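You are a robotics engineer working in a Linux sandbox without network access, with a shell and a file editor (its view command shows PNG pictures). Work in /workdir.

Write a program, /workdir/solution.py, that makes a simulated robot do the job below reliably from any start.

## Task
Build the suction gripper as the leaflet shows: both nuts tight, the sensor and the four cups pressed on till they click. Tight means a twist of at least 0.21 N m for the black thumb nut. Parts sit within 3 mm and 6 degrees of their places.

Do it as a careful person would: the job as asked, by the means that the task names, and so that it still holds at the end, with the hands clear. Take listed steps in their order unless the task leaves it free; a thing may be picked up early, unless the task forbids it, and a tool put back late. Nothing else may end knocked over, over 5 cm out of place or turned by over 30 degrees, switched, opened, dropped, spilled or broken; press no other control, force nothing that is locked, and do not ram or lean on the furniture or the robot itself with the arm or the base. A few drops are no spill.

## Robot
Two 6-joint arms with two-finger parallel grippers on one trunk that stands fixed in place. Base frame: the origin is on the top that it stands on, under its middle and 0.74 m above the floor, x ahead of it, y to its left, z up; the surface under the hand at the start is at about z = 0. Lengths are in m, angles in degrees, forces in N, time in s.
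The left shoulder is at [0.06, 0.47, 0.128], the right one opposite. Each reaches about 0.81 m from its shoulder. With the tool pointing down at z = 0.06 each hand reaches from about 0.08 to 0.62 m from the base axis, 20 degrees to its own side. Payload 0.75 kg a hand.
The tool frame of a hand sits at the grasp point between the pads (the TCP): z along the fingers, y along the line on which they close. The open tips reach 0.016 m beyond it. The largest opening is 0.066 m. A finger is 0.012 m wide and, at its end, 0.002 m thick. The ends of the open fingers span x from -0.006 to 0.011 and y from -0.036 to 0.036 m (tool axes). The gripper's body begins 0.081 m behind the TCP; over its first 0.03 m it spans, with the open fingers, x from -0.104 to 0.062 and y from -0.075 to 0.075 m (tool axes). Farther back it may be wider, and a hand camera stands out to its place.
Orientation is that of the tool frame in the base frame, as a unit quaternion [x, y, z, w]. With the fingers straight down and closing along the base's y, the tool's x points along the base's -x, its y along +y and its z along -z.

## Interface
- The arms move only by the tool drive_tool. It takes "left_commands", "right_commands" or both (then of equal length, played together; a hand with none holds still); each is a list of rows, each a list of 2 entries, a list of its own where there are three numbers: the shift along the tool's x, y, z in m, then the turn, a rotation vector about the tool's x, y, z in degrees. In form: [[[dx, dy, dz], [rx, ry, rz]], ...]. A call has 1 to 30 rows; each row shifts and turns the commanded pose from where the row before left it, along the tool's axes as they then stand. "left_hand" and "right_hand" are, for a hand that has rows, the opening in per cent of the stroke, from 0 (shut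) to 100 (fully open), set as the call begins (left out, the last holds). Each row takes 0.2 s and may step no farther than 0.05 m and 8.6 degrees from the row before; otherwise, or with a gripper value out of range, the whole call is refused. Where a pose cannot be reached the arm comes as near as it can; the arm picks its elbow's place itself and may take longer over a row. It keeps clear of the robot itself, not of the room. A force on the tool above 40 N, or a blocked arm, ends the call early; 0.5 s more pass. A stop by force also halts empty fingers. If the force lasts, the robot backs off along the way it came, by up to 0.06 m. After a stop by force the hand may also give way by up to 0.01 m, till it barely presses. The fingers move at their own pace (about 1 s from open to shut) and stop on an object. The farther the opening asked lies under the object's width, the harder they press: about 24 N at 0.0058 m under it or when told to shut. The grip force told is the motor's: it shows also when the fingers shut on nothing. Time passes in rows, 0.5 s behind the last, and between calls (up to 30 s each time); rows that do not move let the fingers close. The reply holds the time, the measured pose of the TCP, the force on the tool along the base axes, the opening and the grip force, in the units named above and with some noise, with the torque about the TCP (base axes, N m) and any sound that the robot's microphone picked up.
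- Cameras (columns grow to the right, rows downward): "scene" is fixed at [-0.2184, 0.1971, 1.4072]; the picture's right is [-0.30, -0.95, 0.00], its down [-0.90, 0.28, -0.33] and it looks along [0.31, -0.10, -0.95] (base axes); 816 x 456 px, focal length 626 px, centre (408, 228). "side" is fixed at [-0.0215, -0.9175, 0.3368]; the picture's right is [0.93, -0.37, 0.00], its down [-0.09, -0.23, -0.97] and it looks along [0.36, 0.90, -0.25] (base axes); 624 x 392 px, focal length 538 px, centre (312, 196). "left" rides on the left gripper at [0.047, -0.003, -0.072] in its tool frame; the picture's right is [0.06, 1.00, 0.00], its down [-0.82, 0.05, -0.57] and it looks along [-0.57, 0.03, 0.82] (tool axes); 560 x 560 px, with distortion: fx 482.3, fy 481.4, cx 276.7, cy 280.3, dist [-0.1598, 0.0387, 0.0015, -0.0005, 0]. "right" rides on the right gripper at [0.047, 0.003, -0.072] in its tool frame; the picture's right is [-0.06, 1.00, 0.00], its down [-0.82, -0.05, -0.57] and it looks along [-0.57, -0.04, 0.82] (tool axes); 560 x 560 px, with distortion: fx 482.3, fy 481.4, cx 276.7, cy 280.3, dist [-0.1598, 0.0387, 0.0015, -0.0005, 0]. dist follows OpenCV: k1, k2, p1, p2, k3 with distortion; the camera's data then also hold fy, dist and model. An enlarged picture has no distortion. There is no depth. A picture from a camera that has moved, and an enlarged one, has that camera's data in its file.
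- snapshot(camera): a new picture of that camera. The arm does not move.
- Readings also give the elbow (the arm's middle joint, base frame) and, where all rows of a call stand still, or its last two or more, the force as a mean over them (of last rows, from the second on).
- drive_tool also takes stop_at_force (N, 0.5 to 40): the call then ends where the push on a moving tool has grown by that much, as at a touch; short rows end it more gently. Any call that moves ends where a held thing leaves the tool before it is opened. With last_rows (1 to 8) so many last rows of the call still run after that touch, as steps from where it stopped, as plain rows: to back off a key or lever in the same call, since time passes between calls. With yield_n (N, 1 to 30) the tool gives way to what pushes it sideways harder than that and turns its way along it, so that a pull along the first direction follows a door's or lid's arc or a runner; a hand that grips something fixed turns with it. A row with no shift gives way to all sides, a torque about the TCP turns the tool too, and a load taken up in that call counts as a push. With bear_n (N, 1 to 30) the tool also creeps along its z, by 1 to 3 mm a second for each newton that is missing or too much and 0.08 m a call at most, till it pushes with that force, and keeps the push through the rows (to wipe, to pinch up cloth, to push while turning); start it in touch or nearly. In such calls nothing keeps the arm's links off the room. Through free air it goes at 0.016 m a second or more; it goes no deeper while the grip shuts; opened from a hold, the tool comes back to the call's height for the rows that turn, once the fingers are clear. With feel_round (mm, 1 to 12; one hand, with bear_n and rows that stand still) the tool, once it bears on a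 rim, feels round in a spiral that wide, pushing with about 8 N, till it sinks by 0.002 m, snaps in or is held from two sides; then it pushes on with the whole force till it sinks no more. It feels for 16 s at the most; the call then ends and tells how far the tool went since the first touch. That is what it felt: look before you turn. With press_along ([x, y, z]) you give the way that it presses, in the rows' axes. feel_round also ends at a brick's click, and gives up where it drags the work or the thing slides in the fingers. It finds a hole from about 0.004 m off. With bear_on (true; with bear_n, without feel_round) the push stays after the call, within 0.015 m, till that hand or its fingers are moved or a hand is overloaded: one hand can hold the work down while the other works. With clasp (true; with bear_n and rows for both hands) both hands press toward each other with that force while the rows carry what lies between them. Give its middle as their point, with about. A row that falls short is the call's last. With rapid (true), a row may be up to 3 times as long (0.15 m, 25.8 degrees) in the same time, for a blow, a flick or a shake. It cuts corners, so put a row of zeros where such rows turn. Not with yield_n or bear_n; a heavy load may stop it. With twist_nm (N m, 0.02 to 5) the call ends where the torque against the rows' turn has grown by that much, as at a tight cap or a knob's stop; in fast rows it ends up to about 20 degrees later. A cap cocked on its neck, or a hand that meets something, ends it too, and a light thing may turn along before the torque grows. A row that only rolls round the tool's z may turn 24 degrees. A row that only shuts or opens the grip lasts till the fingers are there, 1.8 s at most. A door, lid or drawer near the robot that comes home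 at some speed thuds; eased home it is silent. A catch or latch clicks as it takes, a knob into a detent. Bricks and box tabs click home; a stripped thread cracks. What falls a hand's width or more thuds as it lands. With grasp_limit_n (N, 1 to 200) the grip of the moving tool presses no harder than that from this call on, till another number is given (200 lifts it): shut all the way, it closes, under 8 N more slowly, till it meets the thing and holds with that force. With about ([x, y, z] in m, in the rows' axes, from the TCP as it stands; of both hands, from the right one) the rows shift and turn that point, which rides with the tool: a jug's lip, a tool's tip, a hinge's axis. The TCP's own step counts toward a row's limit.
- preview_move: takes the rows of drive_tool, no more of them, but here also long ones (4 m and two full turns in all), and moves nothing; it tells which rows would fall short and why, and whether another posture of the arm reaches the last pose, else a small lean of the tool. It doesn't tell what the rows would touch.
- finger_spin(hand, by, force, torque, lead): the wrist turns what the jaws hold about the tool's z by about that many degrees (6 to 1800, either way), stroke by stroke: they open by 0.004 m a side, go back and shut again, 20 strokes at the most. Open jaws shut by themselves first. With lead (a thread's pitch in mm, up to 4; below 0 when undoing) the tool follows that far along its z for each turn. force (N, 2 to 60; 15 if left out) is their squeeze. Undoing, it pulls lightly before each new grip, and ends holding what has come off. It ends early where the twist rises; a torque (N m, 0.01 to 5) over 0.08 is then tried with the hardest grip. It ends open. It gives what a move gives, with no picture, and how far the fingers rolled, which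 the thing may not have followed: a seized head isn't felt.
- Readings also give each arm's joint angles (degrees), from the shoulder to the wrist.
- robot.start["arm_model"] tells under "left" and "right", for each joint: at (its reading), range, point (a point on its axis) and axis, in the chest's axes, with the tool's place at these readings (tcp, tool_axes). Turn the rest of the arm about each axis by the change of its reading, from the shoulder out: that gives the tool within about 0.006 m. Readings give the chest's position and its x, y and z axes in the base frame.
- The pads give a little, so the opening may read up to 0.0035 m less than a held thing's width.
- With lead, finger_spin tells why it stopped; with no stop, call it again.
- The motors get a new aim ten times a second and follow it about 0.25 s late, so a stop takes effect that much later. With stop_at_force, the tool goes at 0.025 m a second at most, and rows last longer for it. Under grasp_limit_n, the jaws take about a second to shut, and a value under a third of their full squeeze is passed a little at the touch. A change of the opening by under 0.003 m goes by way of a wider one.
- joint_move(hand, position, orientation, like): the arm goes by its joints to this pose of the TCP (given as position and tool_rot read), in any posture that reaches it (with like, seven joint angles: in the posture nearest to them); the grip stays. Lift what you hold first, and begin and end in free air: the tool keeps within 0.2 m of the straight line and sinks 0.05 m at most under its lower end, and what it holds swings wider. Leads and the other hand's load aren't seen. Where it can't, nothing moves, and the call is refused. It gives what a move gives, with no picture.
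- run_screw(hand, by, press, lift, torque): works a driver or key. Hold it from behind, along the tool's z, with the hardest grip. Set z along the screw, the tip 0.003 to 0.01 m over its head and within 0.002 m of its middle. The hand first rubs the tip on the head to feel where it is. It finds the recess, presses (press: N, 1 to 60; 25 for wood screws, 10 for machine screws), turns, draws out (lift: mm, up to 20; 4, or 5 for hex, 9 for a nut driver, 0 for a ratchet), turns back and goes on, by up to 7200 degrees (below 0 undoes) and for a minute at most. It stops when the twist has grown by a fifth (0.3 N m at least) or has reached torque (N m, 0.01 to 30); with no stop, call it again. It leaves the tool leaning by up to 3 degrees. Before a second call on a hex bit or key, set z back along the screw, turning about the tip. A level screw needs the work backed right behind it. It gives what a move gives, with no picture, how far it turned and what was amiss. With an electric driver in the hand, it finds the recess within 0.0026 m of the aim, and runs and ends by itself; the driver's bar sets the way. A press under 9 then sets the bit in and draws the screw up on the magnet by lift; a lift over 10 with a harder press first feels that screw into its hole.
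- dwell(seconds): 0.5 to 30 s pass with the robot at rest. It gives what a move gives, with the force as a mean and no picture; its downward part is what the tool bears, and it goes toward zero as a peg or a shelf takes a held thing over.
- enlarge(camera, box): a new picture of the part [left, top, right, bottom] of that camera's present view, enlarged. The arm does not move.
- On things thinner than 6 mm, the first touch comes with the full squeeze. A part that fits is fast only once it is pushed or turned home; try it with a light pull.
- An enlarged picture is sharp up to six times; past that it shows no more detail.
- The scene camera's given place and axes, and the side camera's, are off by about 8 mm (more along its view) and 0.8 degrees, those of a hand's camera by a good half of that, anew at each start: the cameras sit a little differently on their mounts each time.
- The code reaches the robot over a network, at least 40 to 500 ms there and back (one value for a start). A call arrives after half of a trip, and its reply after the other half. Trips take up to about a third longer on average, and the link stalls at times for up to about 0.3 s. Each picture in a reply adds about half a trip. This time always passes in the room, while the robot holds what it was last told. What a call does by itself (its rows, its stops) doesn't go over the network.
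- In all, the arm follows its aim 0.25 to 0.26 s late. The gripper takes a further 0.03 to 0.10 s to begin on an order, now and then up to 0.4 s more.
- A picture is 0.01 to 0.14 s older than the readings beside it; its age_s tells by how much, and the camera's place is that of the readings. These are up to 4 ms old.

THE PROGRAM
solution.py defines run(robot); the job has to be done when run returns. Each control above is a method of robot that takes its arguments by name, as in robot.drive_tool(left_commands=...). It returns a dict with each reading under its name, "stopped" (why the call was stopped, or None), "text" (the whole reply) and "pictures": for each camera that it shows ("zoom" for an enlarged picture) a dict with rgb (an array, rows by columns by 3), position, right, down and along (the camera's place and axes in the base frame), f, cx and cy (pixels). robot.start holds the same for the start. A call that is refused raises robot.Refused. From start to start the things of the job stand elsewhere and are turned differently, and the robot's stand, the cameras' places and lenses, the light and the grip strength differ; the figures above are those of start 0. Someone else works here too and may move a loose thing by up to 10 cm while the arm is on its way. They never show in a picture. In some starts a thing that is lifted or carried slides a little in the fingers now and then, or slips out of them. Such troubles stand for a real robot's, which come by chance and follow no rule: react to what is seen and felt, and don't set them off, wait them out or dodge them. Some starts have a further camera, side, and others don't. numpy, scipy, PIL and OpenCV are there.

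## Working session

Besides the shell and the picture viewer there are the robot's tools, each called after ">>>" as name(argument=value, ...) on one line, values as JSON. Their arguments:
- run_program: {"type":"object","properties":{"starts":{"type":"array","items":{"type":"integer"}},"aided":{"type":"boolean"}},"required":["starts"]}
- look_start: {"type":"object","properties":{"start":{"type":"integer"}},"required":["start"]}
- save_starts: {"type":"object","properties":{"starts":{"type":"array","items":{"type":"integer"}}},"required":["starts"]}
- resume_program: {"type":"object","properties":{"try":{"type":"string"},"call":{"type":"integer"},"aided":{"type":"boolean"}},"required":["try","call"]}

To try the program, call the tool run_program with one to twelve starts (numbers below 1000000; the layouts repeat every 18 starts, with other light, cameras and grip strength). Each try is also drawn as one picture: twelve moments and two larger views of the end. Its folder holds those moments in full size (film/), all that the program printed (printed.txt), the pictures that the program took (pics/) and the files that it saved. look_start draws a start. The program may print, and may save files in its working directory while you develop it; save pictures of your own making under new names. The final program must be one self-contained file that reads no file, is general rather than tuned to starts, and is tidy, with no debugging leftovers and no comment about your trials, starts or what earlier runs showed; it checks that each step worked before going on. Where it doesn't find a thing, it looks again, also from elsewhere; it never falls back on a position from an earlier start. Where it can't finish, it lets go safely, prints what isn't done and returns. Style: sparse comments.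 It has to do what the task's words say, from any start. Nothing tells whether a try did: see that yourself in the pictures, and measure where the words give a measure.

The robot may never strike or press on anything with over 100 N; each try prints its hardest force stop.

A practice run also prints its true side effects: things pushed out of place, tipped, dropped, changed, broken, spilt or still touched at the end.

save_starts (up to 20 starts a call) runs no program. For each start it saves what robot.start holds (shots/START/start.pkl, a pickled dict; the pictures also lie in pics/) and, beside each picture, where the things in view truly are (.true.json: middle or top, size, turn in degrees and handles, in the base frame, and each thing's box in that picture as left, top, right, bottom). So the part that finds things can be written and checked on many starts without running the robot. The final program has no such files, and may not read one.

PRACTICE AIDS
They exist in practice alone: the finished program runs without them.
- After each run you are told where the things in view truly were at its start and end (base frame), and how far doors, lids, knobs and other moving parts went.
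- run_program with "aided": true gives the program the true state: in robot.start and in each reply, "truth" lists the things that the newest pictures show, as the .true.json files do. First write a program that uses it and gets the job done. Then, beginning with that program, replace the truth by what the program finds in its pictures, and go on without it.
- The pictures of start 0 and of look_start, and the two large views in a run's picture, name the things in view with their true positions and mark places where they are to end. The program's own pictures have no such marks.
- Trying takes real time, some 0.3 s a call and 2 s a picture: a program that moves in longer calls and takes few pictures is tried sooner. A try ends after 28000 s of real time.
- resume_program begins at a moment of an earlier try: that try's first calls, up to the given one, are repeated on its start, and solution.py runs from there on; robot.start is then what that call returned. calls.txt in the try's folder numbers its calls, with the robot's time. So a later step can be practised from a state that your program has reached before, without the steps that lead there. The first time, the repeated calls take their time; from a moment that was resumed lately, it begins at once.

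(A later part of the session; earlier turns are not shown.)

```bash
cd /workdir/dev; cat p3_vision.py p4_kin.py p6_plan.py
```

```text
# ---------------------------------------------------------------- pictures

def grown(mask, radius):
    return cv2.dilate(mask.astype(np.uint8), cv2.getStructuringElement(cv2.MORPH_ELLIPSE, (2 * radius + 1,) * 2)) > 0


def doubled(normals):
    nx, ny = normals.T
    return np.c_[nx * nx - ny * ny, 2 * nx * ny]


class View:
    """One picture, with the means to match model edges in it."""

    def __init__(self, picture):
        self.rgb = picture["rgb"]
        self.size = np.array(self.rgb.shape[1::-1])
        self.K = np.array([[picture["f"], 0, picture["cx"] - 0.5],
                           [0, picture.get("fy", picture["f"]), picture["cy"] - 0.5], [0, 0, 1]])
        if "dist" in picture:
            maps = cv2.initUndistortRectifyMap(self.K, np.array(picture["dist"], float), None, self.K,
                                               self.rgb.shape[1::-1], cv2.CV_32FC1)
            self.rgb = cv2.remap(self.rgb, *maps, cv2.INTER_CUBIC, borderMode=cv2.BORDER_REPLICATE)
        u, _, v = np.linalg.svd(np.c_[picture["right"], picture["down"], picture["along"]])
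        self.camera = pose(u @ v, picture["position"])
        self.lab = cv2.GaussianBlur(cv2.cvtColor(self.rgb.astype(np.float32) / 255, cv2.COLOR_RGB2Lab), (0, 0), 0.8)
        self.gx = cv2.Sobel(self.lab, cv2.CV_32F, 1, 0, scale=1 / 8)
        self.gy = cv2.Sobel(self.lab, cv2.CV_32F, 0, 1, scale=1 / 8)
        self.free = np.ones(self.rgb.shape[:2], bool)
        self.fields = {}

    def project(self, points):
        """Pixels of points given in the camera's frame."""
        return points[:, :2] / np.maximum(points[:, 2:], MM) * self.K.diagonal()[:2] + self.K[:2, 2]

    def pixels(self, points):
        return self.project(apply(inverse(self.camera), np.atleast_2d(points)))

    def on_level(self, pixels, height):
        pixels = np.atleast_2d(pixels)
        rays = np.c_[pixels, np.ones(len(pixels))] @ (self.camera[:3, :3] @ np.linalg.inv(self.K)).T
        return self.camera[:3, 3] + rays * (height - self.camera[2, 3]) / np.minimum(rays[:, 2:], -0.05)

    def shadow(self, points):
        """The pixels that the hull of points in the camera's frame covers."""
        mask = np.zeros(self.free.shape, np.uint8)
        points = points[points[:, 2] > 0.005]
        if len(points):
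            hull = cv2.convexHull(self.project(points).round().astype(np.int32))
            cv2.fillConvexPoly(mask, hull, 1)
        return mask > 0

    def ignore(self, mask, margin=3):
        self.free &= ~grown(mask, margin)
        self.fields.clear()

    def shows(self, pixels, margin=3):
        inside = ((pixels > margin) & (pixels < self.size - 1 - margin)).all(1)
        u, v = np.where(inside[:, None], pixels, 0).round().astype(int).T
        return inside & self.free[v, u]

    def visible(self, model, T, blockers=None):
        """Points and tangents of the model's edges that show when it is at T in the camera's frame."""
        eye = inverse(T)[:3, 3]
        points, tangents = model.outline(eye)
        seen = apply(T, points)
        keep = self.shows(self.project(seen)) & (seen[:, 2] > 0.01)
        keep[keep] = ~model.solids.hide(eye, points[keep])
        if blockers:
            keep[keep] = ~blockers.hide(np.zeros(3), seen[keep])
        return points[keep], tangents[keep]

    def normals(self, T, points, tangents):
        pixels = self.project(apply(T, points))
        along = unit(self.project(apply(T, points + 1e-4 * tangents)) - pixels)
        return pixels, along[:, ::-1] * (1, -1)

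    def edges_near(self, pixels, normals, reach):
        """Offsets and strengths of the edges that cross each normal."""
        steps = np.arange(-reach - 1, reach + 1.5)
        u, v = np.moveaxis(pixels[:, None] + normals[:, None] * steps[:, None], 2, 0).astype(np.float32)
        gx, gy = (cv2.remap(g, u, v, cv2.INTER_LINEAR) for g in (self.gx, self.gy))
        nx, ny = normals.T[:, :, None, None].astype(np.float32)
        across = np.sqrt(np.square(gx * nx + gy * ny).sum(2))
        along = np.sqrt(np.square(gx * ny - gy * nx).sum(2))[:, 1:-1]
        before, here, after = across[:, :-2], across[:, 1:-1], across[:, 2:]
        peak = (here >= before) & (here > after) & (here > 0.7) & (along < 0.6 * here)
        offsets = steps[1:-1] + 0.5 * (before - after) / np.minimum(before - 2 * here + after, -1e-6)
        return np.where(peak, offsets, 0), np.where(peak, here / (here + 2.5), 0)

    def field(self, blur):
        """The direction of the edges near each pixel, as the cosine and sine of twice its angle."""
        if blur not in self.fields:
            xx, yy, xy = (self.gx ** 2).sum(2), (self.gy ** 2).sum(2), (self.gx * self.gy).sum(2)
            field = np.dstack([xx - yy, 2 * xy]) * (self.free / (xx + yy + 6))[..., None].astype(np.float32)
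            self.fields[blur] = cv2.GaussianBlur(field, (0, 0), blur)
        return self.fields[blur]

    def shift_scores(self, pixels, normals, step, reach):
        """How well the edges agree with the picture for every shift, in steps of so many pixels."""
        field = np.ascontiguousarray(self.field(0.7 * step)[::step, ::step])
        cells = (pixels / step).round().astype(int)
        lo, r = cells.min(0), int(np.ceil(reach / step))
        template = np.zeros((*(cells.max(0) - lo + 1)[::-1], 2), np.float32)
        np.add.at(template, tuple((cells - lo).T[::-1]), doubled(normals))
        move = np.float32([[1, 0, r - lo[0]], [0, 1, r - lo[1]]])
        window = cv2.warpAffine(field, move, tuple(int(n) + 2 * r for n in template.shape[1::-1]),
                                flags=cv2.INTER_NEAREST)
        return cv2.matchTemplate(window, template, cv2.TM_CCORR) / len(pixels)


class Match:
    """A model fitted to a picture: its pose in the camera's frame and how well the edges bear it out."""

    def __init__(self, T, x, information, support, count):
        self.T, self.x, self.information, self.support, self.count = T, x, information, support, count
        self.score = support - 0.004 * (x @ x)


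def slopes(view, T, modes, points):
    """Pixel motion of the points for a unit of each mode, a nudge in the camera's frame."""
    seen = apply(T, points)
    base = view.project(seen)
    return np.stack([view.project(seen + 1e-3 * (m[:3] + np.cross(m[3:], seen - T[:3, 3]))) - base
                     for m in modes.T], 2) * 1e3


def refine(view, edges, T, modes, x, widths):
    """Pulls the edge points onto the picture's edges within ever narrower widths."""
    prior = np.eye(len(x))
    for width in widths:
        now = nudge(T, modes @ x)
        pixels, normals = view.normals(now, *edges)
        J = np.einsum("nik,ni->nk", slopes(view, now, modes, edges[0]), normals)
        offsets, strengths = view.edges_near(pixels, normals, int(2.5 * width + 1.5))
        change = np.zeros(len(x))
        for _ in range(4):
            miss = offsets - (J @ change)[:, None]
            likely = strengths * np.exp(-0.5 * (miss / width) ** 2)
            share = likely / (likely.sum(1, keepdims=True) + 0.15) / (width ** 2 + 3)
            information = J.T @ (J * share.sum(1, keepdims=True))
            change += np.linalg.solve(information + prior, J.T @ (share * miss).sum(1) - x - change)
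        x = x + change
    return Match(nudge(T, modes @ x), x, information, likely.max(1).mean(), len(pixels))


def locate(view, model, T, modes, blockers=None):
    """Finds the model near the pose T; each column of modes is one standard deviation of that pose."""
    edges = view.visible(model, T, blockers)
    count = modes.shape[1]
    if len(edges[0]) < 12:
        return Match(T, np.zeros(count), np.zeros((count, count)), 0.0, 0)
    J = slopes(view, T, modes, edges[0])
    slide = J.mean(0)
    spread = slide @ slide.T + np.eye(2)
    bend = (J - slide).reshape(-1, count) / np.sqrt(len(J))
    to_modes = np.linalg.solve(slide.T @ slide + 4 * bend.T @ bend + np.eye(count), slide.T)
    bends = np.linalg.svd(bend, compute_uv=False)
    step = 2 if bends[0] < 4 else 3
    reach = min(3 * np.sqrt(np.linalg.eigvalsh(spread)[1]) + step, 150)
    rng = np.random.default_rng(0)
    guesses = []
    for trial in range(int(min(np.prod(1 + bends / 2.5), 40))):
        x = rng.normal(size=count) * (trial > 0)
        x -= to_modes @ slide @ x
        scores = view.shift_scores(*view.normals(nudge(T, modes @ x), *edges), step, reach)
        moves = (np.indices(scores.shape)[::-1].reshape(2, -1).T - len(scores) // 2) * step
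        scores = scores.ravel() - 0.004 * (moves @ np.linalg.inv(spread) * moves).sum(1)
        for _ in range(2):
            best = scores.argmax()
            guesses.append((scores[best], x + to_modes @ moves[best]))
            scores[np.abs(moves - moves[best]).max(1) < 2.5 * step] = -1
    guesses.sort(key=lambda guess: -guess[0])
    few = tuple(e[::1 + len(e) // 350] for e in edges)
    match = max((refine(view, few, T, modes, x, (3, 2, 1.3)) for _, x in guesses[:5]), key=lambda m: m.score)
    for scale in (5, 3):
        # Leave a wrong local fit along the directions that the picture pins least.
        values, vectors = np.linalg.eigh(match.information + np.eye(count))
        kicks = [side * vectors[:, k] * min(3 * scale / np.sqrt(values[k]), 1.5)
                 for k in range(min(count, 3)) for side in (-1, 1)]
        match = max([match] + [refine(view, few, T, modes, match.x + kick, (2, 1.3)) for kick in kicks],
                    key=lambda m: m.score)
    edges = view.visible(model, match.T, blockers)
    if len(edges[0]) < 12:
        return Match(T, np.zeros(count), np.zeros((count, count)), 0.0, 0)
    return refine(view, edges, T, modes, match.x, (1.5, 1.0))


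def scan(views, model, xs, ys, yaws, step):
    """Tries a model at every place and turn of a grid on the table; gives scores and poses, the best first."""
    shape = (int(np.ptp(xs) / step) + 1, int(np.ptp(ys) / step) + 1)
    middle = np.array([np.mean(xs), np.mean(ys), 0])
    eye = np.mean([view.camera[:3, 3] for view in views], 0) - middle + Z
    layers = [np.dstack([v.field(0.5 * step * v.K[0, 0] / v.camera[2, 3]), v.free.astype(np.float32)]) for v in views]
    found = []
    for yaw in yaws:
        R = about_z(yaw)
        keep = np.flatnonzero(~model.solids.hide(eye @ R, model.points))
        keep = keep[::1 + len(keep) // (250 if len(views) == 1 else 70)]
        points, tangents = model.points[keep] @ R.T, model.tangents[keep] @ R.T
        total = np.zeros((len(points), *shape[::-1], 2), np.float32)
        for view, layer in zip(views, layers):
            to_camera = inverse(view.camera)
            normals = doubled(view.normals(to_camera, points * Z + view.on_level(view.size * (0.5, 0.35), 0), tangents)[1])
            for point, normal, sums in zip(points, normals, total):
                H = view.K @ np.c_[to_camera[:3, :2] * step, apply(to_camera, point + (xs[0], ys[0], 0))]
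                seen = cv2.warpPerspective(layer, H, shape, flags=cv2.INTER_NEAREST | cv2.WARP_INVERSE_MAP)
                sums += cv2.transform(seen, np.array([[*normal, 0], [0, 0, 1]]))
        scores = (total[..., 0] / np.maximum(total[..., 1], 1)).mean(0)
        row, column = np.unravel_index(scores.argmax(), scores.shape)
        found.append((scores.max(), pose(R, (xs[0] + column * step, ys[0] + row * step, 0))))
    return sorted(found, key=lambda entry: -entry[0])


# ---------------------------------------------------------------- kinematics

UPPER_ARM, FOREARM, HAND = 0.30585, 0.3, 0.1997
ELBOW_SET = np.arctan2(0.05955, 0.3)
JOINT_LOW = np.array([-170, -75, 24, -150, 14, -168]) * DEG
JOINT_HIGH = np.array([170, 68, 160, 150, 122, 168]) * DEG


def links(q, shoulder):
    """Poses of the upper arm, the forearm and the tool."""
    upper = about_z(q[0]) @ about_y(q[1])
    fore = upper @ about_y(q[2])
    elbow = shoulder + UPPER_ARM * upper @ (np.sin(ELBOW_SET), 0, np.cos(ELBOW_SET))
    tool = fore @ about_z(q[3]) @ about_y(q[4]) @ about_z(q[5])
    return pose(upper, shoulder), pose(fore, elbow), pose(tool, elbow + FOREARM * fore[:, 2] + HAND * tool[:, 2])


def forward(q, shoulder):
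    return links(q, shoulder)[2]


def backward(T, shoulder):
    """Joint angles for a tool pose, elbow up and wrist bent down; nan where it is out of reach."""
    wrist = T[:3, 3] - HAND * T[:3, 2] - shoulder
    span = np.linalg.norm(wrist)
    cosine = (span ** 2 - UPPER_ARM ** 2 - FOREARM ** 2) / (2 * UPPER_ARM * FOREARM)
    if abs(cosine) > 1:
        return np.full(6, np.nan)
    bend = np.arccos(cosine)
    lean = np.arctan2(np.hypot(*wrist[:2]), wrist[2]) - np.arctan2(FOREARM * np.sin(bend), UPPER_ARM + FOREARM * cosine)
    R = (about_z(bearing(wrist)) @ about_y(lean + bend)).T @ T[:3, :3]
    return np.array([bearing(wrist), lean - ELBOW_SET, bend + ELBOW_SET, bearing(R[:, 2]),
                     np.arccos(np.clip(R[2, 2], -1, 1)), np.arctan2(R[2, 1], -R[2, 0])])


def jacobian(q, shoulder):
    upper, fore, tool = links(q, shoulder)
    wrist = tool[:3, 3] - HAND * tool[:3, 2]
    axes = np.array([Z, upper[:3, 1], upper[:3, 1], fore[:3, 2], fore[:3, :3] @ about_z(q[3])[:, 1], tool[:3, 2]])
    pivots = np.array([shoulder, shoulder, fore[:3, 3], wrist, wrist, wrist])
    return np.vstack([np.cross(axes, tool[:3, 3] - pivots).T, axes.T])


def in_range(q):
    return bool(np.all((q > JOINT_LOW) & (q < JOINT_HIGH)))


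# ---------------------------------------------------------------- room to move

FINGER_PLANES = hull_planes(FINGER_HULL * MM).astype(np.float32)
BULK_CORNERS = np.vstack([corners(*box) for box in BULK])
LINK_RADII = np.array([50, 45, 45, 55, 45, 40, 40, 40]) * MM
SIDE_LIMITS = (-0.70, 0.578)
SIGHT = about_y(-22 * DEG) @ Z
Reach = collections.namedtuple("Reach", "cost arm grip spin tool opening way")


def link_balls(q, shoulder):
    upper, fore, _ = links(q, shoulder)
    return np.vstack([apply(upper, [(0, 0, 0.14), (0, 0, 0.21), (0, 0, 0.275)]),
                      apply(fore, np.outer([0, 0.08, 0.16, 0.23, 0.3], Z))])


def strain(q):
    """How awkward a posture is: near a joint's limit, or with the soft forearm rolled far."""
    return 3 * np.exp(-np.minimum(q - JOINT_LOW, JOINT_HIGH - q) / (9 * DEG)).sum() + (q[3] / (70 * DEG)) ** 2


class Room:
    """What one arm has to keep clear of, and the postures and paths that do."""

    def __init__(self, arm, points, solids, front):
        self.arm, self.solids, self.front = arm, solids, front
        self.points = points.astype(np.float32)
        self.tree = spatial.cKDTree(points)

    def gaps(self, q, opening):
        """The room left round the fingers, under them, round the gripper's bulk, and round the links."""
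        tool = self.arm.tool(q)
        local = (self.points - tool[:3, 3].astype(np.float32)) @ tool[:3, :3].astype(np.float32)
        local[:, 1] = np.abs(local[:, 1])
        local = local[(local[:, 2] < 0.05) & (local[:, 1] < 0.11) & (np.abs(local[:, 0] + 0.025) < 0.12)]
        near = local[(np.abs(local[:, 0]) < 0.055) & (local[:, 2] > -0.1)] - np.float32(Y * opening / 2)
        fingers = (FINGER_PLANES[:, :3] @ near.T + FINGER_PLANES[:, 3:]).max(0).min(initial=0.03)
        balls = link_balls(q, self.arm.shoulder)
        local = np.vstack([local, apply(inverse(tool), balls[:3])]).T
        outside = np.maximum(np.maximum(BULK[:, 0, :, None] - local, local - BULK[:, 1, :, None]), 0)
        distances = np.sqrt(np.square(outside).sum(1).min(0))
        distances[-3:] -= LINK_RADII[:3]
        tips = apply(tool, np.vstack([finger_points(FINGER_HULL, opening, side) for side in (-1, 1)]))
        hull = np.vstack([apply(tool, BULK_CORNERS), balls])
        radii = np.r_[np.zeros(len(BULK_CORNERS)), LINK_RADII]
        walls = (np.c_[self.front - hull[:, 0], SIDE_LIMITS[1] - hull[:, 1], hull[:, 1] - SIDE_LIMITS[0]].min(1) - radii).min()
        return np.array([fingers, tips[:, 2].min() + 2.5 * MM, min(distances.min(), hull[:, 2].min()) - 5 * MM,
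                         min((self.tree.query(balls)[0] - LINK_RADII).min() - 10 * MM, 3 * walls)])

    def gap_round(self, model, T):
        return self.tree.query(apply(T, model.skin[::2]), distance_upper_bound=0.04)[0].min(initial=0.04)

    def slack(self, q, opening):
        gap = self.gaps(q, opening).min()
        if self.arm.held:
            model, T = self.arm.held.kind.model, self.arm.tool(q) @ self.arm.held.T
            gap = min(gap, self.gap_round(model, T), apply(T, model.skin)[:, 2].min())
        return gap

    def passable(self, path, opening, margin=18 * MM):
        """Whether a path keeps the margin, which may taper off toward ends that lie close to something."""
        fine = [path[0]]
        for a, b in zip(path, path[1:]):
            fine += list(np.linspace(a, b, self.arm.paces(a, b, 14 * MM, 5 * DEG) + 1)[1:])
        spots = np.array([forward(q, self.arm.shoulder)[:3, 3] for q in fine])
        run = np.r_[0, np.cumsum(np.linalg.norm(np.diff(spots, axis=0), axis=1))]
        first, last = (self.slack(q, opening) - 2 * MM for q in (path[0], path[-1]))
        needed = np.minimum(margin, np.minimum(first + 0.12 * run, last + 0.12 * (run[-1] - run)))
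        order = np.random.default_rng(0).permutation(len(fine))
        return all(self.slack(fine[i], opening) > needed[i] for i in order)

    def raised(self, q, height):
        """The posture with the tool at least that high, drawn in or pushed out as far as it must be."""
        T = self.arm.tool(q)
        if T[2, 3] >= height:
            return q
        out = unit((T[:3, 3] - self.arm.shoulder) * (1, 1, 0))
        for back in (0, 0.03, -0.03, 0.06, 0.1):
            higher = self.arm.joints(shift(*(Z * (height - T[2, 3]) - back * out)) @ T)
            if in_range(higher):
                return higher
        return q

    def route(self, goal, opening):
        start = self.arm.q
        rng = np.random.default_rng(0)
        for a, b in ((0.13, 0.13), (0.17, 0.17), (0.22, 0.22), (0.28, 0.28), (0.34, 0.34), (0, 0.22), (0.22, 0)):
            via = [self.raised(start, a), self.raised(goal, b)]
            if self.passable([start, *via, goal], opening):
                return [*via, goal]
        for margin in np.repeat([18 * MM, 10 * MM], 120):
            first, last = (self.raised(q, rng.uniform(0.05, 0.3)) for q in (start, goal))
            middle = first + (last - first) * rng.uniform(-0.2, 1.2, 6) + rng.normal(size=6) * 12 * DEG
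            if in_range(middle) and self.slack(middle, opening) > margin:
                if self.passable([start, first, middle, last, goal], opening, margin):
                    return [first, middle, last, goal]
        raise Trouble("no free way for the %s arm" % self.arm.name)

    def viewpoint(self, point, distance, azimuth=None, tilt=8 * DEG):
        """The cost and posture of the best clear view of a point, or None."""
        azimuth = bearing(point - self.arm.shoulder) if azimuth is None else azimuth
        choices = []
        for swing, tip, scale in itertools.product(np.arange(-180, 180, 20) * DEG, np.array([-30, -15, 0, 15, 30]) * DEG,
                                                   (0.8, 1, 1.25)):
            R = tool_frame(azimuth + swing, tilt + tip)
            eye = point - scale * distance * R @ SIGHT
            T = pose(R, eye - R @ self.arm.mount[:3, 3])
            q = backward(T, self.arm.shoulder)
            if in_range(q):
                choices.append((strain(q) + 0.5 * swing ** 2 + 6 * tip ** 2 + 4 * abs(scale - 1), T, eye))
        around = point + np.vstack([0.02 * circle(6), np.zeros(3)])
        around = around[self.solids.distance(around) > 3 * MM]
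        for cost, T, eye in sorted(choices, key=lambda choice: choice[0]):
            q = self.arm.joints(T)
            if in_range(q) and self.slack(q, WIDEST) > 20 * MM and not self.solids.hide(eye, around).any():
                return cost, q
        return None

    def reach(self, kind, T, grip, focus=None):
        """The easiest way to close this grip on a part at T and draw it away, or None.

        With a focus, which the camera should face, it is the way to set the part on a seat at T.
        """
        choices, seated = [], focus is not None
        for spin in kind.spins:
            tool = T @ spin @ inverse(grip.G)
            if tool[2, 2] < -0.3 and abs(tool[2, 1]) < 0.2:
                q = backward(tool, self.arm.shoulder)
                if in_range(q):
                    away = max(0, 0.2 - tool[:2, :3] @ SIGHT @ unit(focus[:2] - T[:2, 3])) if seated else 0
                    choices.append((strain(q) + 10 * tool[2, 1] ** 2 + 1.5 * away, spin, tool))
        best = None
        for cost, spin, tool in sorted(choices, key=lambda choice: choice[0]):
            if best and cost > best.cost - 0.1:
                break
            q = self.arm.joints(tool)
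            for spare in ([10 * MM] if seated else [16 * MM, 10 * MM]) if in_range(q) else []:
                gaps = self.gaps(q, grip.width + spare)
                if gaps.min() < (-1 * MM if seated else 0):
                    continue
                total = cost + (2 * np.exp(-gaps / (3 * MM)) * (0.3 if seated else 1, 0.3, 1, 1)).sum() + 0.3 * (spare < 12 * MM)
                if best and total > best.cost:
                    continue
                way = self.way_out(kind, T, tool, grip.width + spare, gaps.min(), seated)
                if way is not None:
                    best = Reach(total + 1 - way[2], self.arm, grip, spin, tool, grip.width + spare, way)
        return best

    def way_out(self, kind, T, tool, opening, gap, seated):
        """A straight stretch along which the hand and the part are free."""
        lengths = np.array([10, 22, 40]) * MM + (kind.travel - 15 * MM) * seated * np.array([0, 0.5, 1]) + 10 * MM * seated * Z
        ways = [Z] if seated else [Z, -tool[:3, 2], unit(unit(-tool[:3, 2] * (1, 1, 0)) + 0.05 * Z)]
        touch = 0 if seated else min(self.gap_round(kind.model, T), 4 * MM) - 0.7 * MM
        for way in ways:
            for length in lengths:
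                lift = shift(*way * length)
                q = self.arm.joints(lift @ tool)
                if not in_range(q) or self.gaps(q, opening).min() < min(gap, 3 * MM) - 1 * MM:
                    break
                if not seated and self.gap_round(kind.model, lift @ T) < touch:
                    break
            else:
                return way
        return None
```

```bash
cd /workdir/dev; cat p7_find.py p8_cell.py d_log.py
```

```text
# ---------------------------------------------------------------- finding things on the table

CELL = 1.5 * MM
GRID = np.dstack(np.meshgrid(np.arange(-0.12, 0.72, CELL), np.arange(-0.62, 0.62, CELL), 0.0)).astype(np.float32)


class Part:
    """A part with its pose: on the table, in the tool's frame while held, in the body's frame once fitted."""

    def __init__(self, kind, T, quality=0.0):
        self.kind, self.T, self.quality = kind, T, quality
        self.failures = 0

    def middle(self):
        return apply(self.T, self.kind.middle)

    def gap(self, point):
        """How far a point lies outside the box round the part."""
        skin, local = self.kind.model.skin, apply(inverse(self.T), point)
        return np.maximum(skin.min(0) - local, local - skin.max(0)).max()


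def on_table(places):
    return (np.abs(places[..., :2] - (0.28, 0)) < (0.32, 0.545)).all(-1)


def on_map(view, image, height=0.0):
    """An image of this view as it lies on a level; zero where the view tells nothing."""
    to_camera = inverse(view.camera)
    H = view.K @ np.c_[to_camera[:3, :2] * CELL, apply(to_camera, GRID[0, 0] + height * Z)]
    laid = cv2.warpPerspective(np.float32(image * view.free), H, GRID.shape[1::-1],
                               flags=cv2.INTER_LINEAR | cv2.WARP_INVERSE_MAP)
    rays = GRID - np.float32(view.camera[:3, 3])
    ahead = rays @ np.float32(view.camera[:3, 2]) > 0.03
    return laid * (ahead & (np.hypot(rays[..., 0], rays[..., 1]) < 1.5 * view.camera[2, 3]))


def cast(eye, points):
    """Where points seem to lie on the table."""
    return eye + (points - eye) * eye[2] / np.maximum(eye[2] - points[:, 2:], 0.02)


def overlay(evidence, outline, reach, rim=4):
    """Slides an outline over a map of signs; gives its best score, which is 1 for a full fit, and that shift."""
    cells = ((outline - GRID[0, 0])[:, :2] / CELL).round().astype(np.int32)
    lo, r = cells.min(0) - rim, int(reach / CELL)
    inside = np.zeros((cells.max(0) - lo + rim + 1)[::-1], np.uint8)
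    cv2.fillConvexPoly(inside, cv2.convexHull(cells - lo), 1)
    around = grown(inside, rim) & (inside == 0)
    template = np.float32(0.65 * inside / inside.sum() - 0.35 * around / around.sum())
    window = cv2.warpAffine(evidence, np.float32([[1, 0, r - lo[0]], [0, 1, r - lo[1]]]),
                            tuple(int(n) + 2 * r for n in inside.shape[::-1]), flags=cv2.INTER_NEAREST)
    _, score, _, best = cv2.minMaxLoc(cv2.matchTemplate(window, template, cv2.TM_CCORR))
    return score, np.r_[np.subtract(best, r) * CELL, 0]


def tones(view):
    """Brightness, redness and blueness, as logarithms."""
    r, g, b = np.moveaxis(np.log(cv2.GaussianBlur(view.rgb.astype(np.float32), (0, 0), 1) + 4), 2, 0)
    return np.array([(r + g + b) / 3, r - g, b - g])


def colours(view, tint):
    """Signs that tell which pixels have a part's or a board's colour; tint is the table's redness and blueness."""
    bright, red, blue = tones(view) - np.float32([0, *tint])[:, None, None]
    size = int(0.06 * view.K[0, 0] / view.camera[2, 3])
    around = cv2.morphologyEx(bright, cv2.MORPH_CLOSE, np.ones((size, size), np.uint8))
    dim = around - bright
    pink = cv2.GaussianBlur(blue + 0.4 * red, (0, 0), 1.5)
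    grey = (np.abs(red) < 0.18) & (np.abs(blue - 0.1) < 0.25)
    dark = np.uint8(grey & (dim > 0.3) & (pink > 0.02))
    masks = {"blue": (blue > 0.22) & (red < -0.16), "green": (red < -0.35) & (np.abs(blue + 0.1) < 0.28),
             "orange": (red > 0.2) & (blue < -0.12) & (red > -0.33 * blue),
             "dark": cv2.morphologyEx(dark, cv2.MORPH_CLOSE, np.ones((size // 14, size // 14), np.uint8))}
    signs = {colour: 2.0 * mask - 1 for colour, mask in masks.items()}
    signs["board"] = np.clip(pink / 0.03 - 1.2, -1, 1) * (grey & (dim < 0.6))
    return signs


def find_boards(evidence):
    """The poses of both boards on a map of signs, each up to a half turn."""
    found = []
    for model in (CUP_BOARD, SPRING_BOARD):
        choices = []
        for yaw in np.arange(0, 180, 3) * DEG:
            T = pose(about_z(yaw), (0.3, 0, 0))
            score, move = overlay(evidence, apply(T, model.skin), 0.5, 8)
            choices.append((score, shift(*move) @ T))
        score, T = max(choices, key=lambda choice: choice[0])
        if score > 0.35:
            found.append((model, T))
            evidence = np.where(footprint(apply(T, model.skin)), 0, evidence)
    return found


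def footprint(points):
    cells = ((points - GRID[0, 0])[:, :2] / CELL).round().astype(np.int32)
    return cv2.fillConvexPoly(np.zeros(GRID.shape[:2], np.uint8), cv2.convexHull(cells), 1) > 0


def levels(boards, place):
    """The heights of what may lie under a place."""
    gap = min([model.solids.distance(apply(inverse(T), [place * (1, 1, 0) + BOARD / 2 * Z]))[0] for model, T in boards],
              default=1)
    return [0.0] if gap > 5 * MM else [BOARD] if gap < -5 * MM else [0.0, BOARD]


def fit_on_table(view, model, T, solids, across=2.5, yaw=8):
    """Fits a thing that rests near the pose T; the match's pose is given in the base frame."""
    to_camera = inverse(view.camera)
    modes = np.kron(np.eye(2), to_camera[:3, :3]) * [across, across, 1.2, 1.5, 1.5, yaw] * POSE_UNITS
    match = locate(view, model, to_camera @ T, modes, solids.moved(to_camera))
    match.T = view.camera @ match.T
    return match


def share_shown(view, part, solids):
    points = apply(part.T, part.kind.patch * 0.9 + part.kind.patch.mean(0) * 0.1)
    points = np.vstack([points, (points + points[::-1]) / 2])
    return (view.shows(view.pixels(points)) & ~solids.hide(view.camera[:3, 3], points, 2 * MM)).mean()


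def find_parts(view, signs, boards, solids):
    """The parts that a view shows; solids are the fixed things that may hide them."""
    eye, found = view.camera[:3, 3], []
    clear = np.ones(GRID.shape[:2], np.float32)
    for colour in dict.fromkeys(kind.colour for kind in KINDS):
        kinds = [kind for kind in KINDS if kind.colour == colour]
        evidence = on_map(view, signs[colour])
        for model, T in boards:
            if model is CUP_BOARD and colour == "dark":
                evidence[footprint(cast(eye, apply(T, HOLDER)))] = 0
        spots, tried = peaks(evidence * clear), []
        while spots:
            spot = spots.pop()
            if any(np.linalg.norm(spot - other) < 9 * MM for other in tried):
                continue
            tried.append(spot)
            part = explain(view, evidence * clear, spot, kinds, boards, solids)
            if part:
                found.append(part)
                solids = solids + part.kind.model.solids.moved(part.T)
                outline = part.kind.patch if part.kind is CROSS_ARM else part.kind.model.skin
                clear[footprint(cast(eye, apply(part.T, outline)))] = 0
                spots = peaks(evidence * clear)
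    return found


def peaks(evidence):
    """The spots where a colour lies thickest, the thickest last."""
    strength = cv2.GaussianBlur(np.maximum(evidence, 0), (0, 0), 3)
    tops = (strength > 0.45) & (strength >= cv2.dilate(strength, np.ones((9, 9))))
    return list(GRID[tops][np.argsort(strength[tops])])


def guesses(view, evidence, spot, kinds, boards, solids):
    """Resting poses that would put a part's colour at a spot of the map, the likeliest first."""
    eye, found = view.camera[:3, 3], []
    for kind, height in itertools.product(kinds, (0.0, BOARD)):
        for slant, azimuth in kind.attitudes(18 if kind is CROSS_ARM else 12):
            T = kind.resting(height * Z, slant, azimuth)
            middle = apply(T, kind.patch.mean(0))
            place = spot + (eye - spot) * middle[2] / eye[2]
            T = shift(*(place - middle)) @ T
            if on_table(place) and height in levels(boards, apply(T, kind.middle)) and not solids.hide(eye, place[None])[0]:
                score, move = overlay(evidence, cast(eye, apply(T, kind.patch)), 0.45 * np.ptp(kind.patch[:, 0]))
                found.append((score, kind, slant, shift(*move * (1 - place[2] / eye[2])) @ T))
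    least = max([0.33] + [guess[0] - 0.3 for guess in found])
    ranked = []
    for score, kind, slant, T in found:
        edges = view.visible(kind.model, inverse(view.camera) @ T) if score > least else [[]]
        if len(edges[0]) > 12:
            agreement = view.shift_scores(*view.normals(inverse(view.camera) @ T, *edges), 2, 2.2 / eye[2]).max()
            ranked.append((0.5 * score + agreement + 0.05 * (slant == 0), kind, slant, T))
    return [guess[1:] for guess in sorted(ranked, key=lambda guess: -guess[0])]


def explain(view, evidence, spot, kinds, boards, solids):
    """The part that best accounts for a patch of colour, which seems to lie at a spot; or None."""
    eye, best, least, tries = view.camera[:3, 3], None, 0.62, collections.Counter()
    for kind, slant, T in guesses(view, evidence, spot, kinds, boards, solids):
        tries[kind, slant] += 1
        if tries[kind, slant] <= 2 + (slant > 0) and not (least > 1.02 and slant > 0):
            match = fit_on_table(view, kind.model, T, solids)
            score = overlay(evidence, cast(eye, apply(match.T, kind.patch)), CELL)[0]
            merit = match.score + 0.5 * score + 0.06 * (slant == 0)
            inside = solids.distance(apply(match.T, kind.model.skin)).min() < -5 * MM
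            if merit > least and match.support > 0.3 and score > 0.33 and not inside:
                sight = eye - apply(match.T, kind.middle)
                best, least = Part(kind, match.T, score * sight[2] ** 2 / np.linalg.norm(sight) ** 3), merit
                best.debug = merit, score, match
    if best and share_shown(view, best, solids) > (0.4 if best.kind is CROSS_ARM else 0.8):
        return best
    return None


# ---------------------------------------------------------------- the table as last seen

PARKING = (0.30, 0.42, 0.29)
PLACES = np.array([p for p in itertools.product(np.arange(-0.025, 0.6, 0.025), np.arange(-0.525, 0.54, 0.025), [0.0])])


class Seat:
    """A place for a part on the body, or on the part in another seat."""

    def __init__(self, kind, offset, host=None):
        self.kind, self.offset, self.host = kind, offset, host
        self.filled = self.done = False

    def pose(self):
        return self.offset if self.host is None else self.host.pose() @ self.offset


def leaflet_steps():
    arms = [Seat(CROSS_ARM, pose(about_z(90 * DEG), (x, 0, 0.06))) for x in (-0.07, 0.07)]
    return [arms, [Seat(NUT, shift(x, 0, 0.076)) for x in (-0.07, 0.07)], [Seat(SENSOR, shift(z=0.062))],
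            *([Seat(kind, shift(x, 0, z), arm) for arm in arms for x in (-0.07, 0.07)]
              for kind, z in ((SPRING, 0.016), (CUP, 0.045)))]


def solids_of(things):
    return sum((model.solids.moved(T) for model, T in things), Solids())


def upright(T, height=0.0):
    return pose(about_z(bearing(T[:3, 0])), (*T[:2, 3], height))


class Cell:
    """The arms, and what their cameras have seen of the things round them."""

    def __init__(self, robot):
        self.robot = robot
        self.arms = [Arm(robot, "left"), Arm(robot, "right")]
        self.steps = leaflet_steps()
        self.seats = sum(self.steps, [])
        self.calibration = self.leaflet = None
        self.boards, self.loose = [], []
        self.last_place = np.array([0.3, 0, 0])

    def body(self):
        return self.calibration.body()

    def assembly(self, seats):
        model = Model(BODY.spacing).join(BODY, np.eye(4))
        for seat in seats:
            model.join(seat.kind.model, seat.pose(), edges=seat.kind is CROSS_ARM)
        return model

    def fill(self, seat, filled=True):
        seat.filled = filled
        self.calibration.model = self.assembly(seat for seat in self.seats if seat.filled)

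    def fixtures(self):
        return [(STAND, np.eye(4)), (LEAFLET, self.leaflet), (self.calibration.model, self.body())]

    def things(self, without=None):
        return self.fixtures() + self.boards + [(part.kind.model, part.T) for part in self.loose if part is not without]

    def room(self, arm, without=None, extra=()):
        other = self.arms[arm is self.arms[0]]
        points = [apply(T, model.skin) for model, T in [*self.things(without), *extra]]
        points.append(apply(other.tool(self.parking(other)), HAND_SKIN))
        return Room(arm, np.vstack(points), solids_of(self.fixtures()), max(0.61, self.leaflet[0, 3] + 0.1))

    def parking(self, arm):
        return backward(pose(tool_frame(-12 * DEG * arm.side), np.multiply(PARKING, (1, arm.side, 1))), arm.shoulder)

    def move(self, arm, goal, opening=None):
        """Takes an arm to a posture by a free way, once the other one is parked."""
        other = self.arms[arm is self.arms[0]]
        if np.abs(other.q - self.parking(other)).max() > 5 * DEG:
            self.travel(other, self.parking(other))
        self.travel(arm, goal, opening)

    def travel(self, arm, goal, opening=None):
        if not in_range(goal):
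            raise Trouble("out of reach")
        arm.travel(self.room(arm).route(goal, max(arm.opening, opening or 0)), opening=opening)
        if np.linalg.norm(arm.tool()[:3, 3] - arm.tool(goal)[:3, 3]) > 15 * MM:
            raise Trouble("the %s arm did not arrive" % arm.name)

    def look_at(self, point, distance, arms=None, opening=WIDEST, **wishes):
        """Brings the handiest camera over a point and takes a picture."""
        choices = [(self.room(arm).viewpoint(point, distance, **wishes), arm) for arm in arms or self.arms]
        choices = [(choice, arm) for choice, arm in choices if choice]
        if not choices:
            raise Trouble("no clear view")
        (_, q), arm = min(choices, key=lambda c: c[0][0] + 2 * np.linalg.norm(point - c[1].shoulder)
                          + 0.5 * np.linalg.norm(point - c[1].tool()[:3, 3]))
        self.move(arm, q, opening)
        return arm, arm.view()

    def scene(self):
        return View(self.robot.snapshot(camera="scene")["pictures"]["scene"])

    def set_up(self):
        """Parks the arms, finds the body and the leaflet, and calibrates both arms on the body."""
        for arm in self.arms:
            arm.take_aim(self.parking(arm))
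        scene, views = self.scene(), []
        self.leaflet = scan([scene], LEAFLET, (0.38, 0.72), (-0.25, 0.25), np.arange(-12, 13, 2) * DEG, 5 * MM)[0][1]
        seen = scan([scene], BODY, (0.05, 0.55), (-0.3, 0.3), np.arange(0, 180, 6) * DEG, 5 * MM)[0][1]
        self.calibration = Calibration(self.arms, np.r_[seen[:2, 3], bearing(seen[:3, 0])])
        for arm in self.arms:
            for swing, tilt, opening in ((0, 0, WIDEST), (45, 25, 0.035), (-50, 0, WIDEST)):
                top = self.body()[:3, 3] + 0.1 * Z
                _, view = self.look_at(top, 0.21, [arm], opening, tilt=tilt * DEG,
                                       azimuth=bearing(top - arm.shoulder) + swing * DEG)
                arm.see_fingers(view)
                arm.mask_fingers(view)
                self.calibration.observe(arm, view)
                self.note_table(arm, view)
                views.append((arm, arm.q, view))
        for arm, q, view in views:
            view.camera = arm.tool(q) @ arm.mount
        x, y = (self.leaflet + self.body() - seen)[:2, 3]
        self.leaflet = scan([view for *_, view in views], LEAFLET, (x - 0.055, x + 0.03), (y - 0.025, y + 0.025),
                            bearing(self.leaflet[:3, 0]) + np.arange(-4, 5, 2) * DEG, 3 * MM)[0][1]

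    def note_table(self, arm, view):
        """Gathers the table's colour as this arm's camera renders it."""
        pixels = view.pixels(PLACES)
        seen = view.shows(pixels) & ~solids_of(self.fixtures()).hide(view.camera[:3, 3], PLACES)
        columns, rows = pixels[seen].astype(int).T
        arm.table_tones += list(tones(view)[1:, rows, columns].T)

    def sweep(self, middle, radius):
        """Pictures that cover the table round a point, the nearest places first."""
        solids = solids_of(self.fixtures())
        places = PLACES + 0.02 * Z
        places = places[(solids.distance(places) > 0.015) & (np.linalg.norm(places - middle, axis=1) < radius)]
        places = places[(places[:, 0] < self.leaflet[0, 3] - 0.09) | (np.abs(places[:, 1] - self.leaflet[1, 3]) > 0.21)]
        while len(places) > 10:
            crowd = spatial.cKDTree(places).query_ball_point(places, 0.15, return_length=True)
            point = places[(crowd * np.exp(-2 * np.linalg.norm(places - middle, axis=1))).argmax()]
            places = places[np.linalg.norm(places - point, axis=1) > 0.06]
            try:
                arm, view = self.look_at(point, 0.37)
            except Trouble:
                continue
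            arm.mask_fingers(view)
            eye = view.camera[:3, 3]
            covered = (np.hypot(*(places - eye)[:, :2].T) < eye[2]) & ~solids.hide(eye, places)
            for offset in 0.02 * circle(4):
                covered &= view.shows(view.pixels(places + offset))
            places, middle = places[~covered], point
            yield arm, view

    def explore(self):
        """Looks over the whole table for the boards and the parts."""
        views = list(self.sweep(np.array([0.3, -0.45, 0]), 2))
        for arm, view in views:
            self.note_table(arm, view)
        evidence = sum(on_map(view, self.signs(arm, view)["board"], BOARD) for arm, view in views)
        evidence /= sum(on_map(view, 1, BOARD) for _, view in views) + 0.2
        for model, T in self.fixtures()[1:]:
            evidence[footprint(apply(T, model.skin))] = 0
        self.boards = []
        for model, T in find_boards(evidence * on_table(GRID)):
            self.boards.append((model, max((T, T @ pose(about_z(np.pi))), key=lambda turned: sum(
                self.fit_board(view, model, turned)[1] for _, view in views))))
        for arm, view in views:
            self.survey(arm, view)

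    def search(self, kind, middle):
        """Looks about, nearest a point first, till a part of this kind shows up that was not known."""
        known = list(self.loose)
        for arm, view in self.sweep(middle, 2):
            self.survey(arm, view)
            if any(part.kind is kind and part not in known for part in self.loose):
                break

    def signs(self, arm, view):
        return colours(view, np.median(arm.table_tones, 0))

    def fit_board(self, view, model, T):
        """A board's pose as this view has it, and the number of its edge points that bear it out."""
        match = fit_on_table(view, model, T, solids_of(self.fixtures()), 3, 1.5)
        good = match.count > 90 and match.support > 0.3
        return upright(match.T) if good else T, match.count * match.support

    def survey(self, arm, view):
        """Brings the list of loose parts up to date with a picture."""
        self.boards = [(model, self.fit_board(view, model, T)[0]) for model, T in self.boards]
        signs, solids = self.signs(arm, view), solids_of(self.fixtures() + self.boards)
        found = find_parts(view, signs, self.boards, solids)
        solids += solids_of((part.kind.model, part.T) for part in found)
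        unseen = list(self.loose)
        for new in found:
            twins = [old for old in unseen if old.kind.colour == new.kind.colour and old.gap(new.middle()) < 4 * MM]
            if twins:
                old = min(twins, key=lambda old: np.linalg.norm(old.middle() - new.middle()))
                unseen.remove(old)
                if new.quality > 0.7 * old.quality:
                    old.kind, old.T, old.quality = new.kind, new.T, new.quality
            else:
                self.loose.append(new)
        eye = view.camera[:3, 3]
        for old in unseen:
            if np.hypot(*(old.middle() - eye)[:2]) < eye[2] and share_shown(view, old, solids) > 0.9:
                evidence = on_map(view, signs[old.kind.colour])
                if overlay(evidence, cast(eye, apply(old.T, old.kind.patch)), 5 * MM)[0] < 0.15:
                    self.loose.remove(old)

    def inspect(self, part, arm=None):
        """Takes a close look at a part, or two that agree if it does not stand; tells whether it is still there."""
        axes = []
        for swing in (0, 70, -70, 140):
            part.quality = 0.0
            azimuth = bearing(part.middle() - (arm or self.arms[int(part.middle()[1] < 0)]).shoulder) + swing * DEG
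            arm, view = self.look_at(part.middle(), 0.25 if part.kind is CROSS_ARM else 0.2, arm and [arm],
                                     azimuth=azimuth, tilt=(-4 + 10 * len(axes)) * DEG)
            arm.mask_fingers(view)
            self.survey(arm, view)
            if part not in self.loose:
                return False
            if part.quality:
                axis = part.T[:3, 2]
                if axis[2] > 0.97 or any((abs if part.kind is SPRING else float)(axis @ other) > 0.97 for other in axes):
                    return True
                axes.append(axis)
        if not part.quality:
            self.loose.remove(part)
        return part in self.loose

    def free_spots(self, part):
        """Roomy places on the table: the handiest for each arm, and for both."""
        points = np.vstack([apply(T, model.skin) for model, T in self.things()])
        room = spatial.cKDTree(points[points[:, 2] < 0.2, :2]).query(PLACES[:, :2])[0]
        room *= solids_of(self.things()).distance(PLACES + 5 * MM * Z) > 0
        room -= np.ptp(part.kind.patch[:, 0]) / 2
        spans = np.array([np.linalg.norm((PLACES - arm.shoulder)[:, :2], axis=1) for arm in self.arms])
        merit = np.where(room > 0.025, np.minimum(room, 0.09), -9) - 0.05 * np.linalg.norm(PLACES - part.middle(), axis=1)
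        merit -= np.maximum(np.abs(PLACES[:, 1]) - 0.45, 0) + np.maximum(PLACES[:, 0] - 0.52, 0) + np.maximum(0.08 - PLACES[:, 0], 0)
        spots = []
        for awkward in [*np.abs(spans - 0.37) * 0.3] * 2 + [np.maximum(spans.max(0) - 0.5, 0)] * 2:
            best = (merit - awkward).argmax()
            if merit[best] > -1:
                spots.append(PLACES[best])
                merit = np.where(np.linalg.norm(PLACES - PLACES[best], axis=1) < 0.06, -9, merit)
        return spots


import pickle, glob, time, traceback, sys, io
np.set_printoptions(suppress=True, linewidth=200, precision=1)
D=dict(clock=0.0,calls=0,depth=0,T=None,views=[],replies=[],truth=[],stats=collections.Counter())
LOG=open('log.txt','w')
def say(*a): print(f"{D['clock']:6.1f}"+' '*(1+D['depth']),*a,file=LOG,flush=True)
def show(x):
    if isinstance(x,Part): return f"{x.kind.name}@{(x.middle()/MM).round()} lean {lean(x.T)/DEG:.0f}"
    if isinstance(x,Seat): return f"seat:{x.kind.name}{(x.pose()[:2,3]/MM).round()}"
    if isinstance(x,Reach): return f"<{x.arm.name} grip {x.grip.angle/DEG:.0f} cost {x.cost:.1f} tilt {180-lean(x.tool)/DEG:.0f} at {(x.tool[:3,3]/MM).round()} lean {lean(x.tool@x.grip.G)/DEG:.0f} way {x.way[2]:.1f}>"
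    if isinstance(x,Arm): return x.name
    if isinstance(x,Kind): return x.name
    if isinstance(x,Match): return f"M({x.support:.2f},{x.count},{x.x@x.x:.0f},{getattr(x,'good','')})"
    if isinstance(x,(tuple,list)): return '('+', '.join(map(show,x))+')' if len(x)<5 else '[..]'
    if isinstance(x,np.ndarray): return str((x[:3,3] if x.ndim==2 else x)/MM)
    if isinstance(x,View): return 'view'
    return str(x)
def traced(cls,name,before=True,after=None):
    f=getattr(cls,name)
    def g(self,*a,**k):
        if before: say(name,*map(show,a))
        D['depth']+=1; t=time.process_time()
        try: r=f(self,*a,**k)
        except Exception as e:
            if not getattr(e,'said',0):
                e.said=1; say('!!',name,repr(e),[f'{x.name}:{x.lineno}' for x in traceback.extract_tb(e.__traceback__) if x.name!='g'][-3:])
                if not(name=='look_at'): D['stats'][str(e)[:30]]+=1
            raise
        finally: D['depth']-=1
        if after: after(self,r,*a,**k)
        elif r is not None: say('=',name,show(r),f'{time.process_time()-t:.0f}s')
        return r
    setattr(cls,name,g)
for n in 'fetch plan inspect grasp put set_aside fit review screw_down push_home recover search make_room find_body set_up finish'.split(): traced(Job,n)
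traced(Job,'explore',after=lambda s,r:(say('loose',*map(show,sorted(s.loose,key=lambda p:p.kind.name))),say('boards',[(T[:2,3]/MM,round(bearing(T[:3,0])/DEG)) for m,T in s.boards]),D['stats'].update({'found%d'%len(s.loose):1})))
traced(Job,'look_at',False,lambda *a,**k:0); traced(Job,'travel',False,lambda *a,**k:0)
traced(Job,'sight',False,lambda s,r,*a:D.update(T=r if r is not None else D['T']))
traced(Job,'let_go',False,lambda s,r,*a:D.update(T=None))
traced(Job,'measure',False,lambda s,r,seat,*a:say('measure',None if r is None else difference(r,seat.pose())/POSE_UNITS))
traced(Job,'centre_on',False,lambda s,r,arm,T,p,h:say('nut',r[:3,3]/MM,'off',(apply(arm.tool(),p)-r[:3,3])/MM,[(t['centre'],t['yaw']) for t in D['seen'] if 'body' in t['name']]))
traced(Job,'grasp',False,lambda s,r,p,reach:r and say('held',round(reach.arm.opening/MM,1),difference(reach.arm.held.T,reach.grip.G)/POSE_UNITS))
traced(Calibration,'observe',False,lambda s,r,*a:say('observe',show(r)))
def foot(name):
    def after(a,r,*x,**k):
        if D['T'] is not None and a.held:
            W=a.tool()@a.held.T; f=min((W[:3,3],apply(W,a.held.kind.height*Z)),key=lambda p:p[2])
            say(name,(f-D['T'][:3,3])/MM-a.held.kind.travel/MM*Z,f'lean {min(lean(W),np.pi-lean(W))/DEG:.1f}',x[0] if name=='press' else '')
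            if name=='feel_round': D['stats']['feel '+a.held.kind.name]+=1
    return after
for n in('stroke','settle','feel_round','press'): traced(Arm,n,False,foot(n))
traced(Arm,'roll',False,lambda a,r,ang,pace=1,**k:(k or pace<0.02) and say('roll',round(ang/DEG),'twist',a.twist,'open',round(a.opening/MM,1),a.tool()[:3,3]/MM))
_see=Arm.see_held
def see_held(a,v):
    T=a.held.T; r=_see(a,v); say('in hand',r,show(D['match']),difference(a.held.T,T)/POSE_UNITS); return r
Arm.see_held=see_held
_locate=locate
def locate(*a):
    D['match']=m=_locate(*a); return m
_view=Arm.view
def view(a):
    v=_view(a); D['views'].append(dict(call=D['calls'],clock=D['clock'],arm=a.name,q=a.q,opening=a.opening,camera=v.camera,mount=a.mount,held=a.held and (a.held.kind.name,a.held.T),truth=D['truth'])); return v
Arm.view=view
class Spy:
    def __init__(s,r): s.r=r; s.start=r.start; s.Refused=r.Refused
    def __getattr__(s,k):
        def f(**a):
            r=getattr(s.r,k)(**a); D['calls']+=1; D['clock']=r.get('clock',D['clock']); D['truth']=r.get('truth',[]); D['seen']=D['truth'] or D.get('seen',[])
            if r.get('heard'): say('heard',r['heard'])
            if r.get('stopped'): say('stopped',r['stopped'][:70], 'twist_nm' in a and (r['left_torque'][2],r['right_torque'][2]) or '')
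            if k!='snapshot': D['replies'].append((D['calls'],k,{x:(len(y) if 'commands' in x else y) for x,y in a.items()},{x:y for x,y in r.items() if x not in('text','pictures','truth')}))
            return r
        return f
class Saver(pickle.Pickler):
    def persistent_id(s,o):
        if isinstance(o,Spy): return 'robot'
        if isinstance(o,(type,Model,Kind)):
            for k,v in globals().items():
                if v is o: return k
class Loader(pickle.Unpickler):
    def persistent_load(s,k): return D['robot'] if k=='robot' else globals()[k]
_complete=Job.complete
def complete(s,seat):
    s.robot.dwell(seconds=0.5); Saver(open(f"state_{D['clock']:.2f}.pkl",'wb')).dump((s.__dict__,D['calls'])); say('=====',show(seat),'call',D['calls']); _complete(s,seat)
Job.complete=complete
_run=run
def run(robot):
    D['robot']=spy=Spy(robot); t=time.process_time()
    if robot.start['clock']>1:
        state,D['calls']=Loader(open(sorted(glob.glob(f"/workdir/runs/*/state_{robot.start['clock']:.2f}.pkl"))[-1],'rb')).load()
        Job.set_up=Job.explore=lambda s:0; Job.__init__=lambda s,r:s.__dict__.update(state)
    try: _run(spy)
    except Exception: say(traceback.format_exc()); print('CRASH',traceback.format_exc()[-300:])
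    finally: pickle.dump(D['views'],open('views.pkl','wb')); pickle.dump(D['replies'],open('replies.pkl','wb')); print(dict(D['stats']),f'cpu {time.process_time()-t:.0f}')
```

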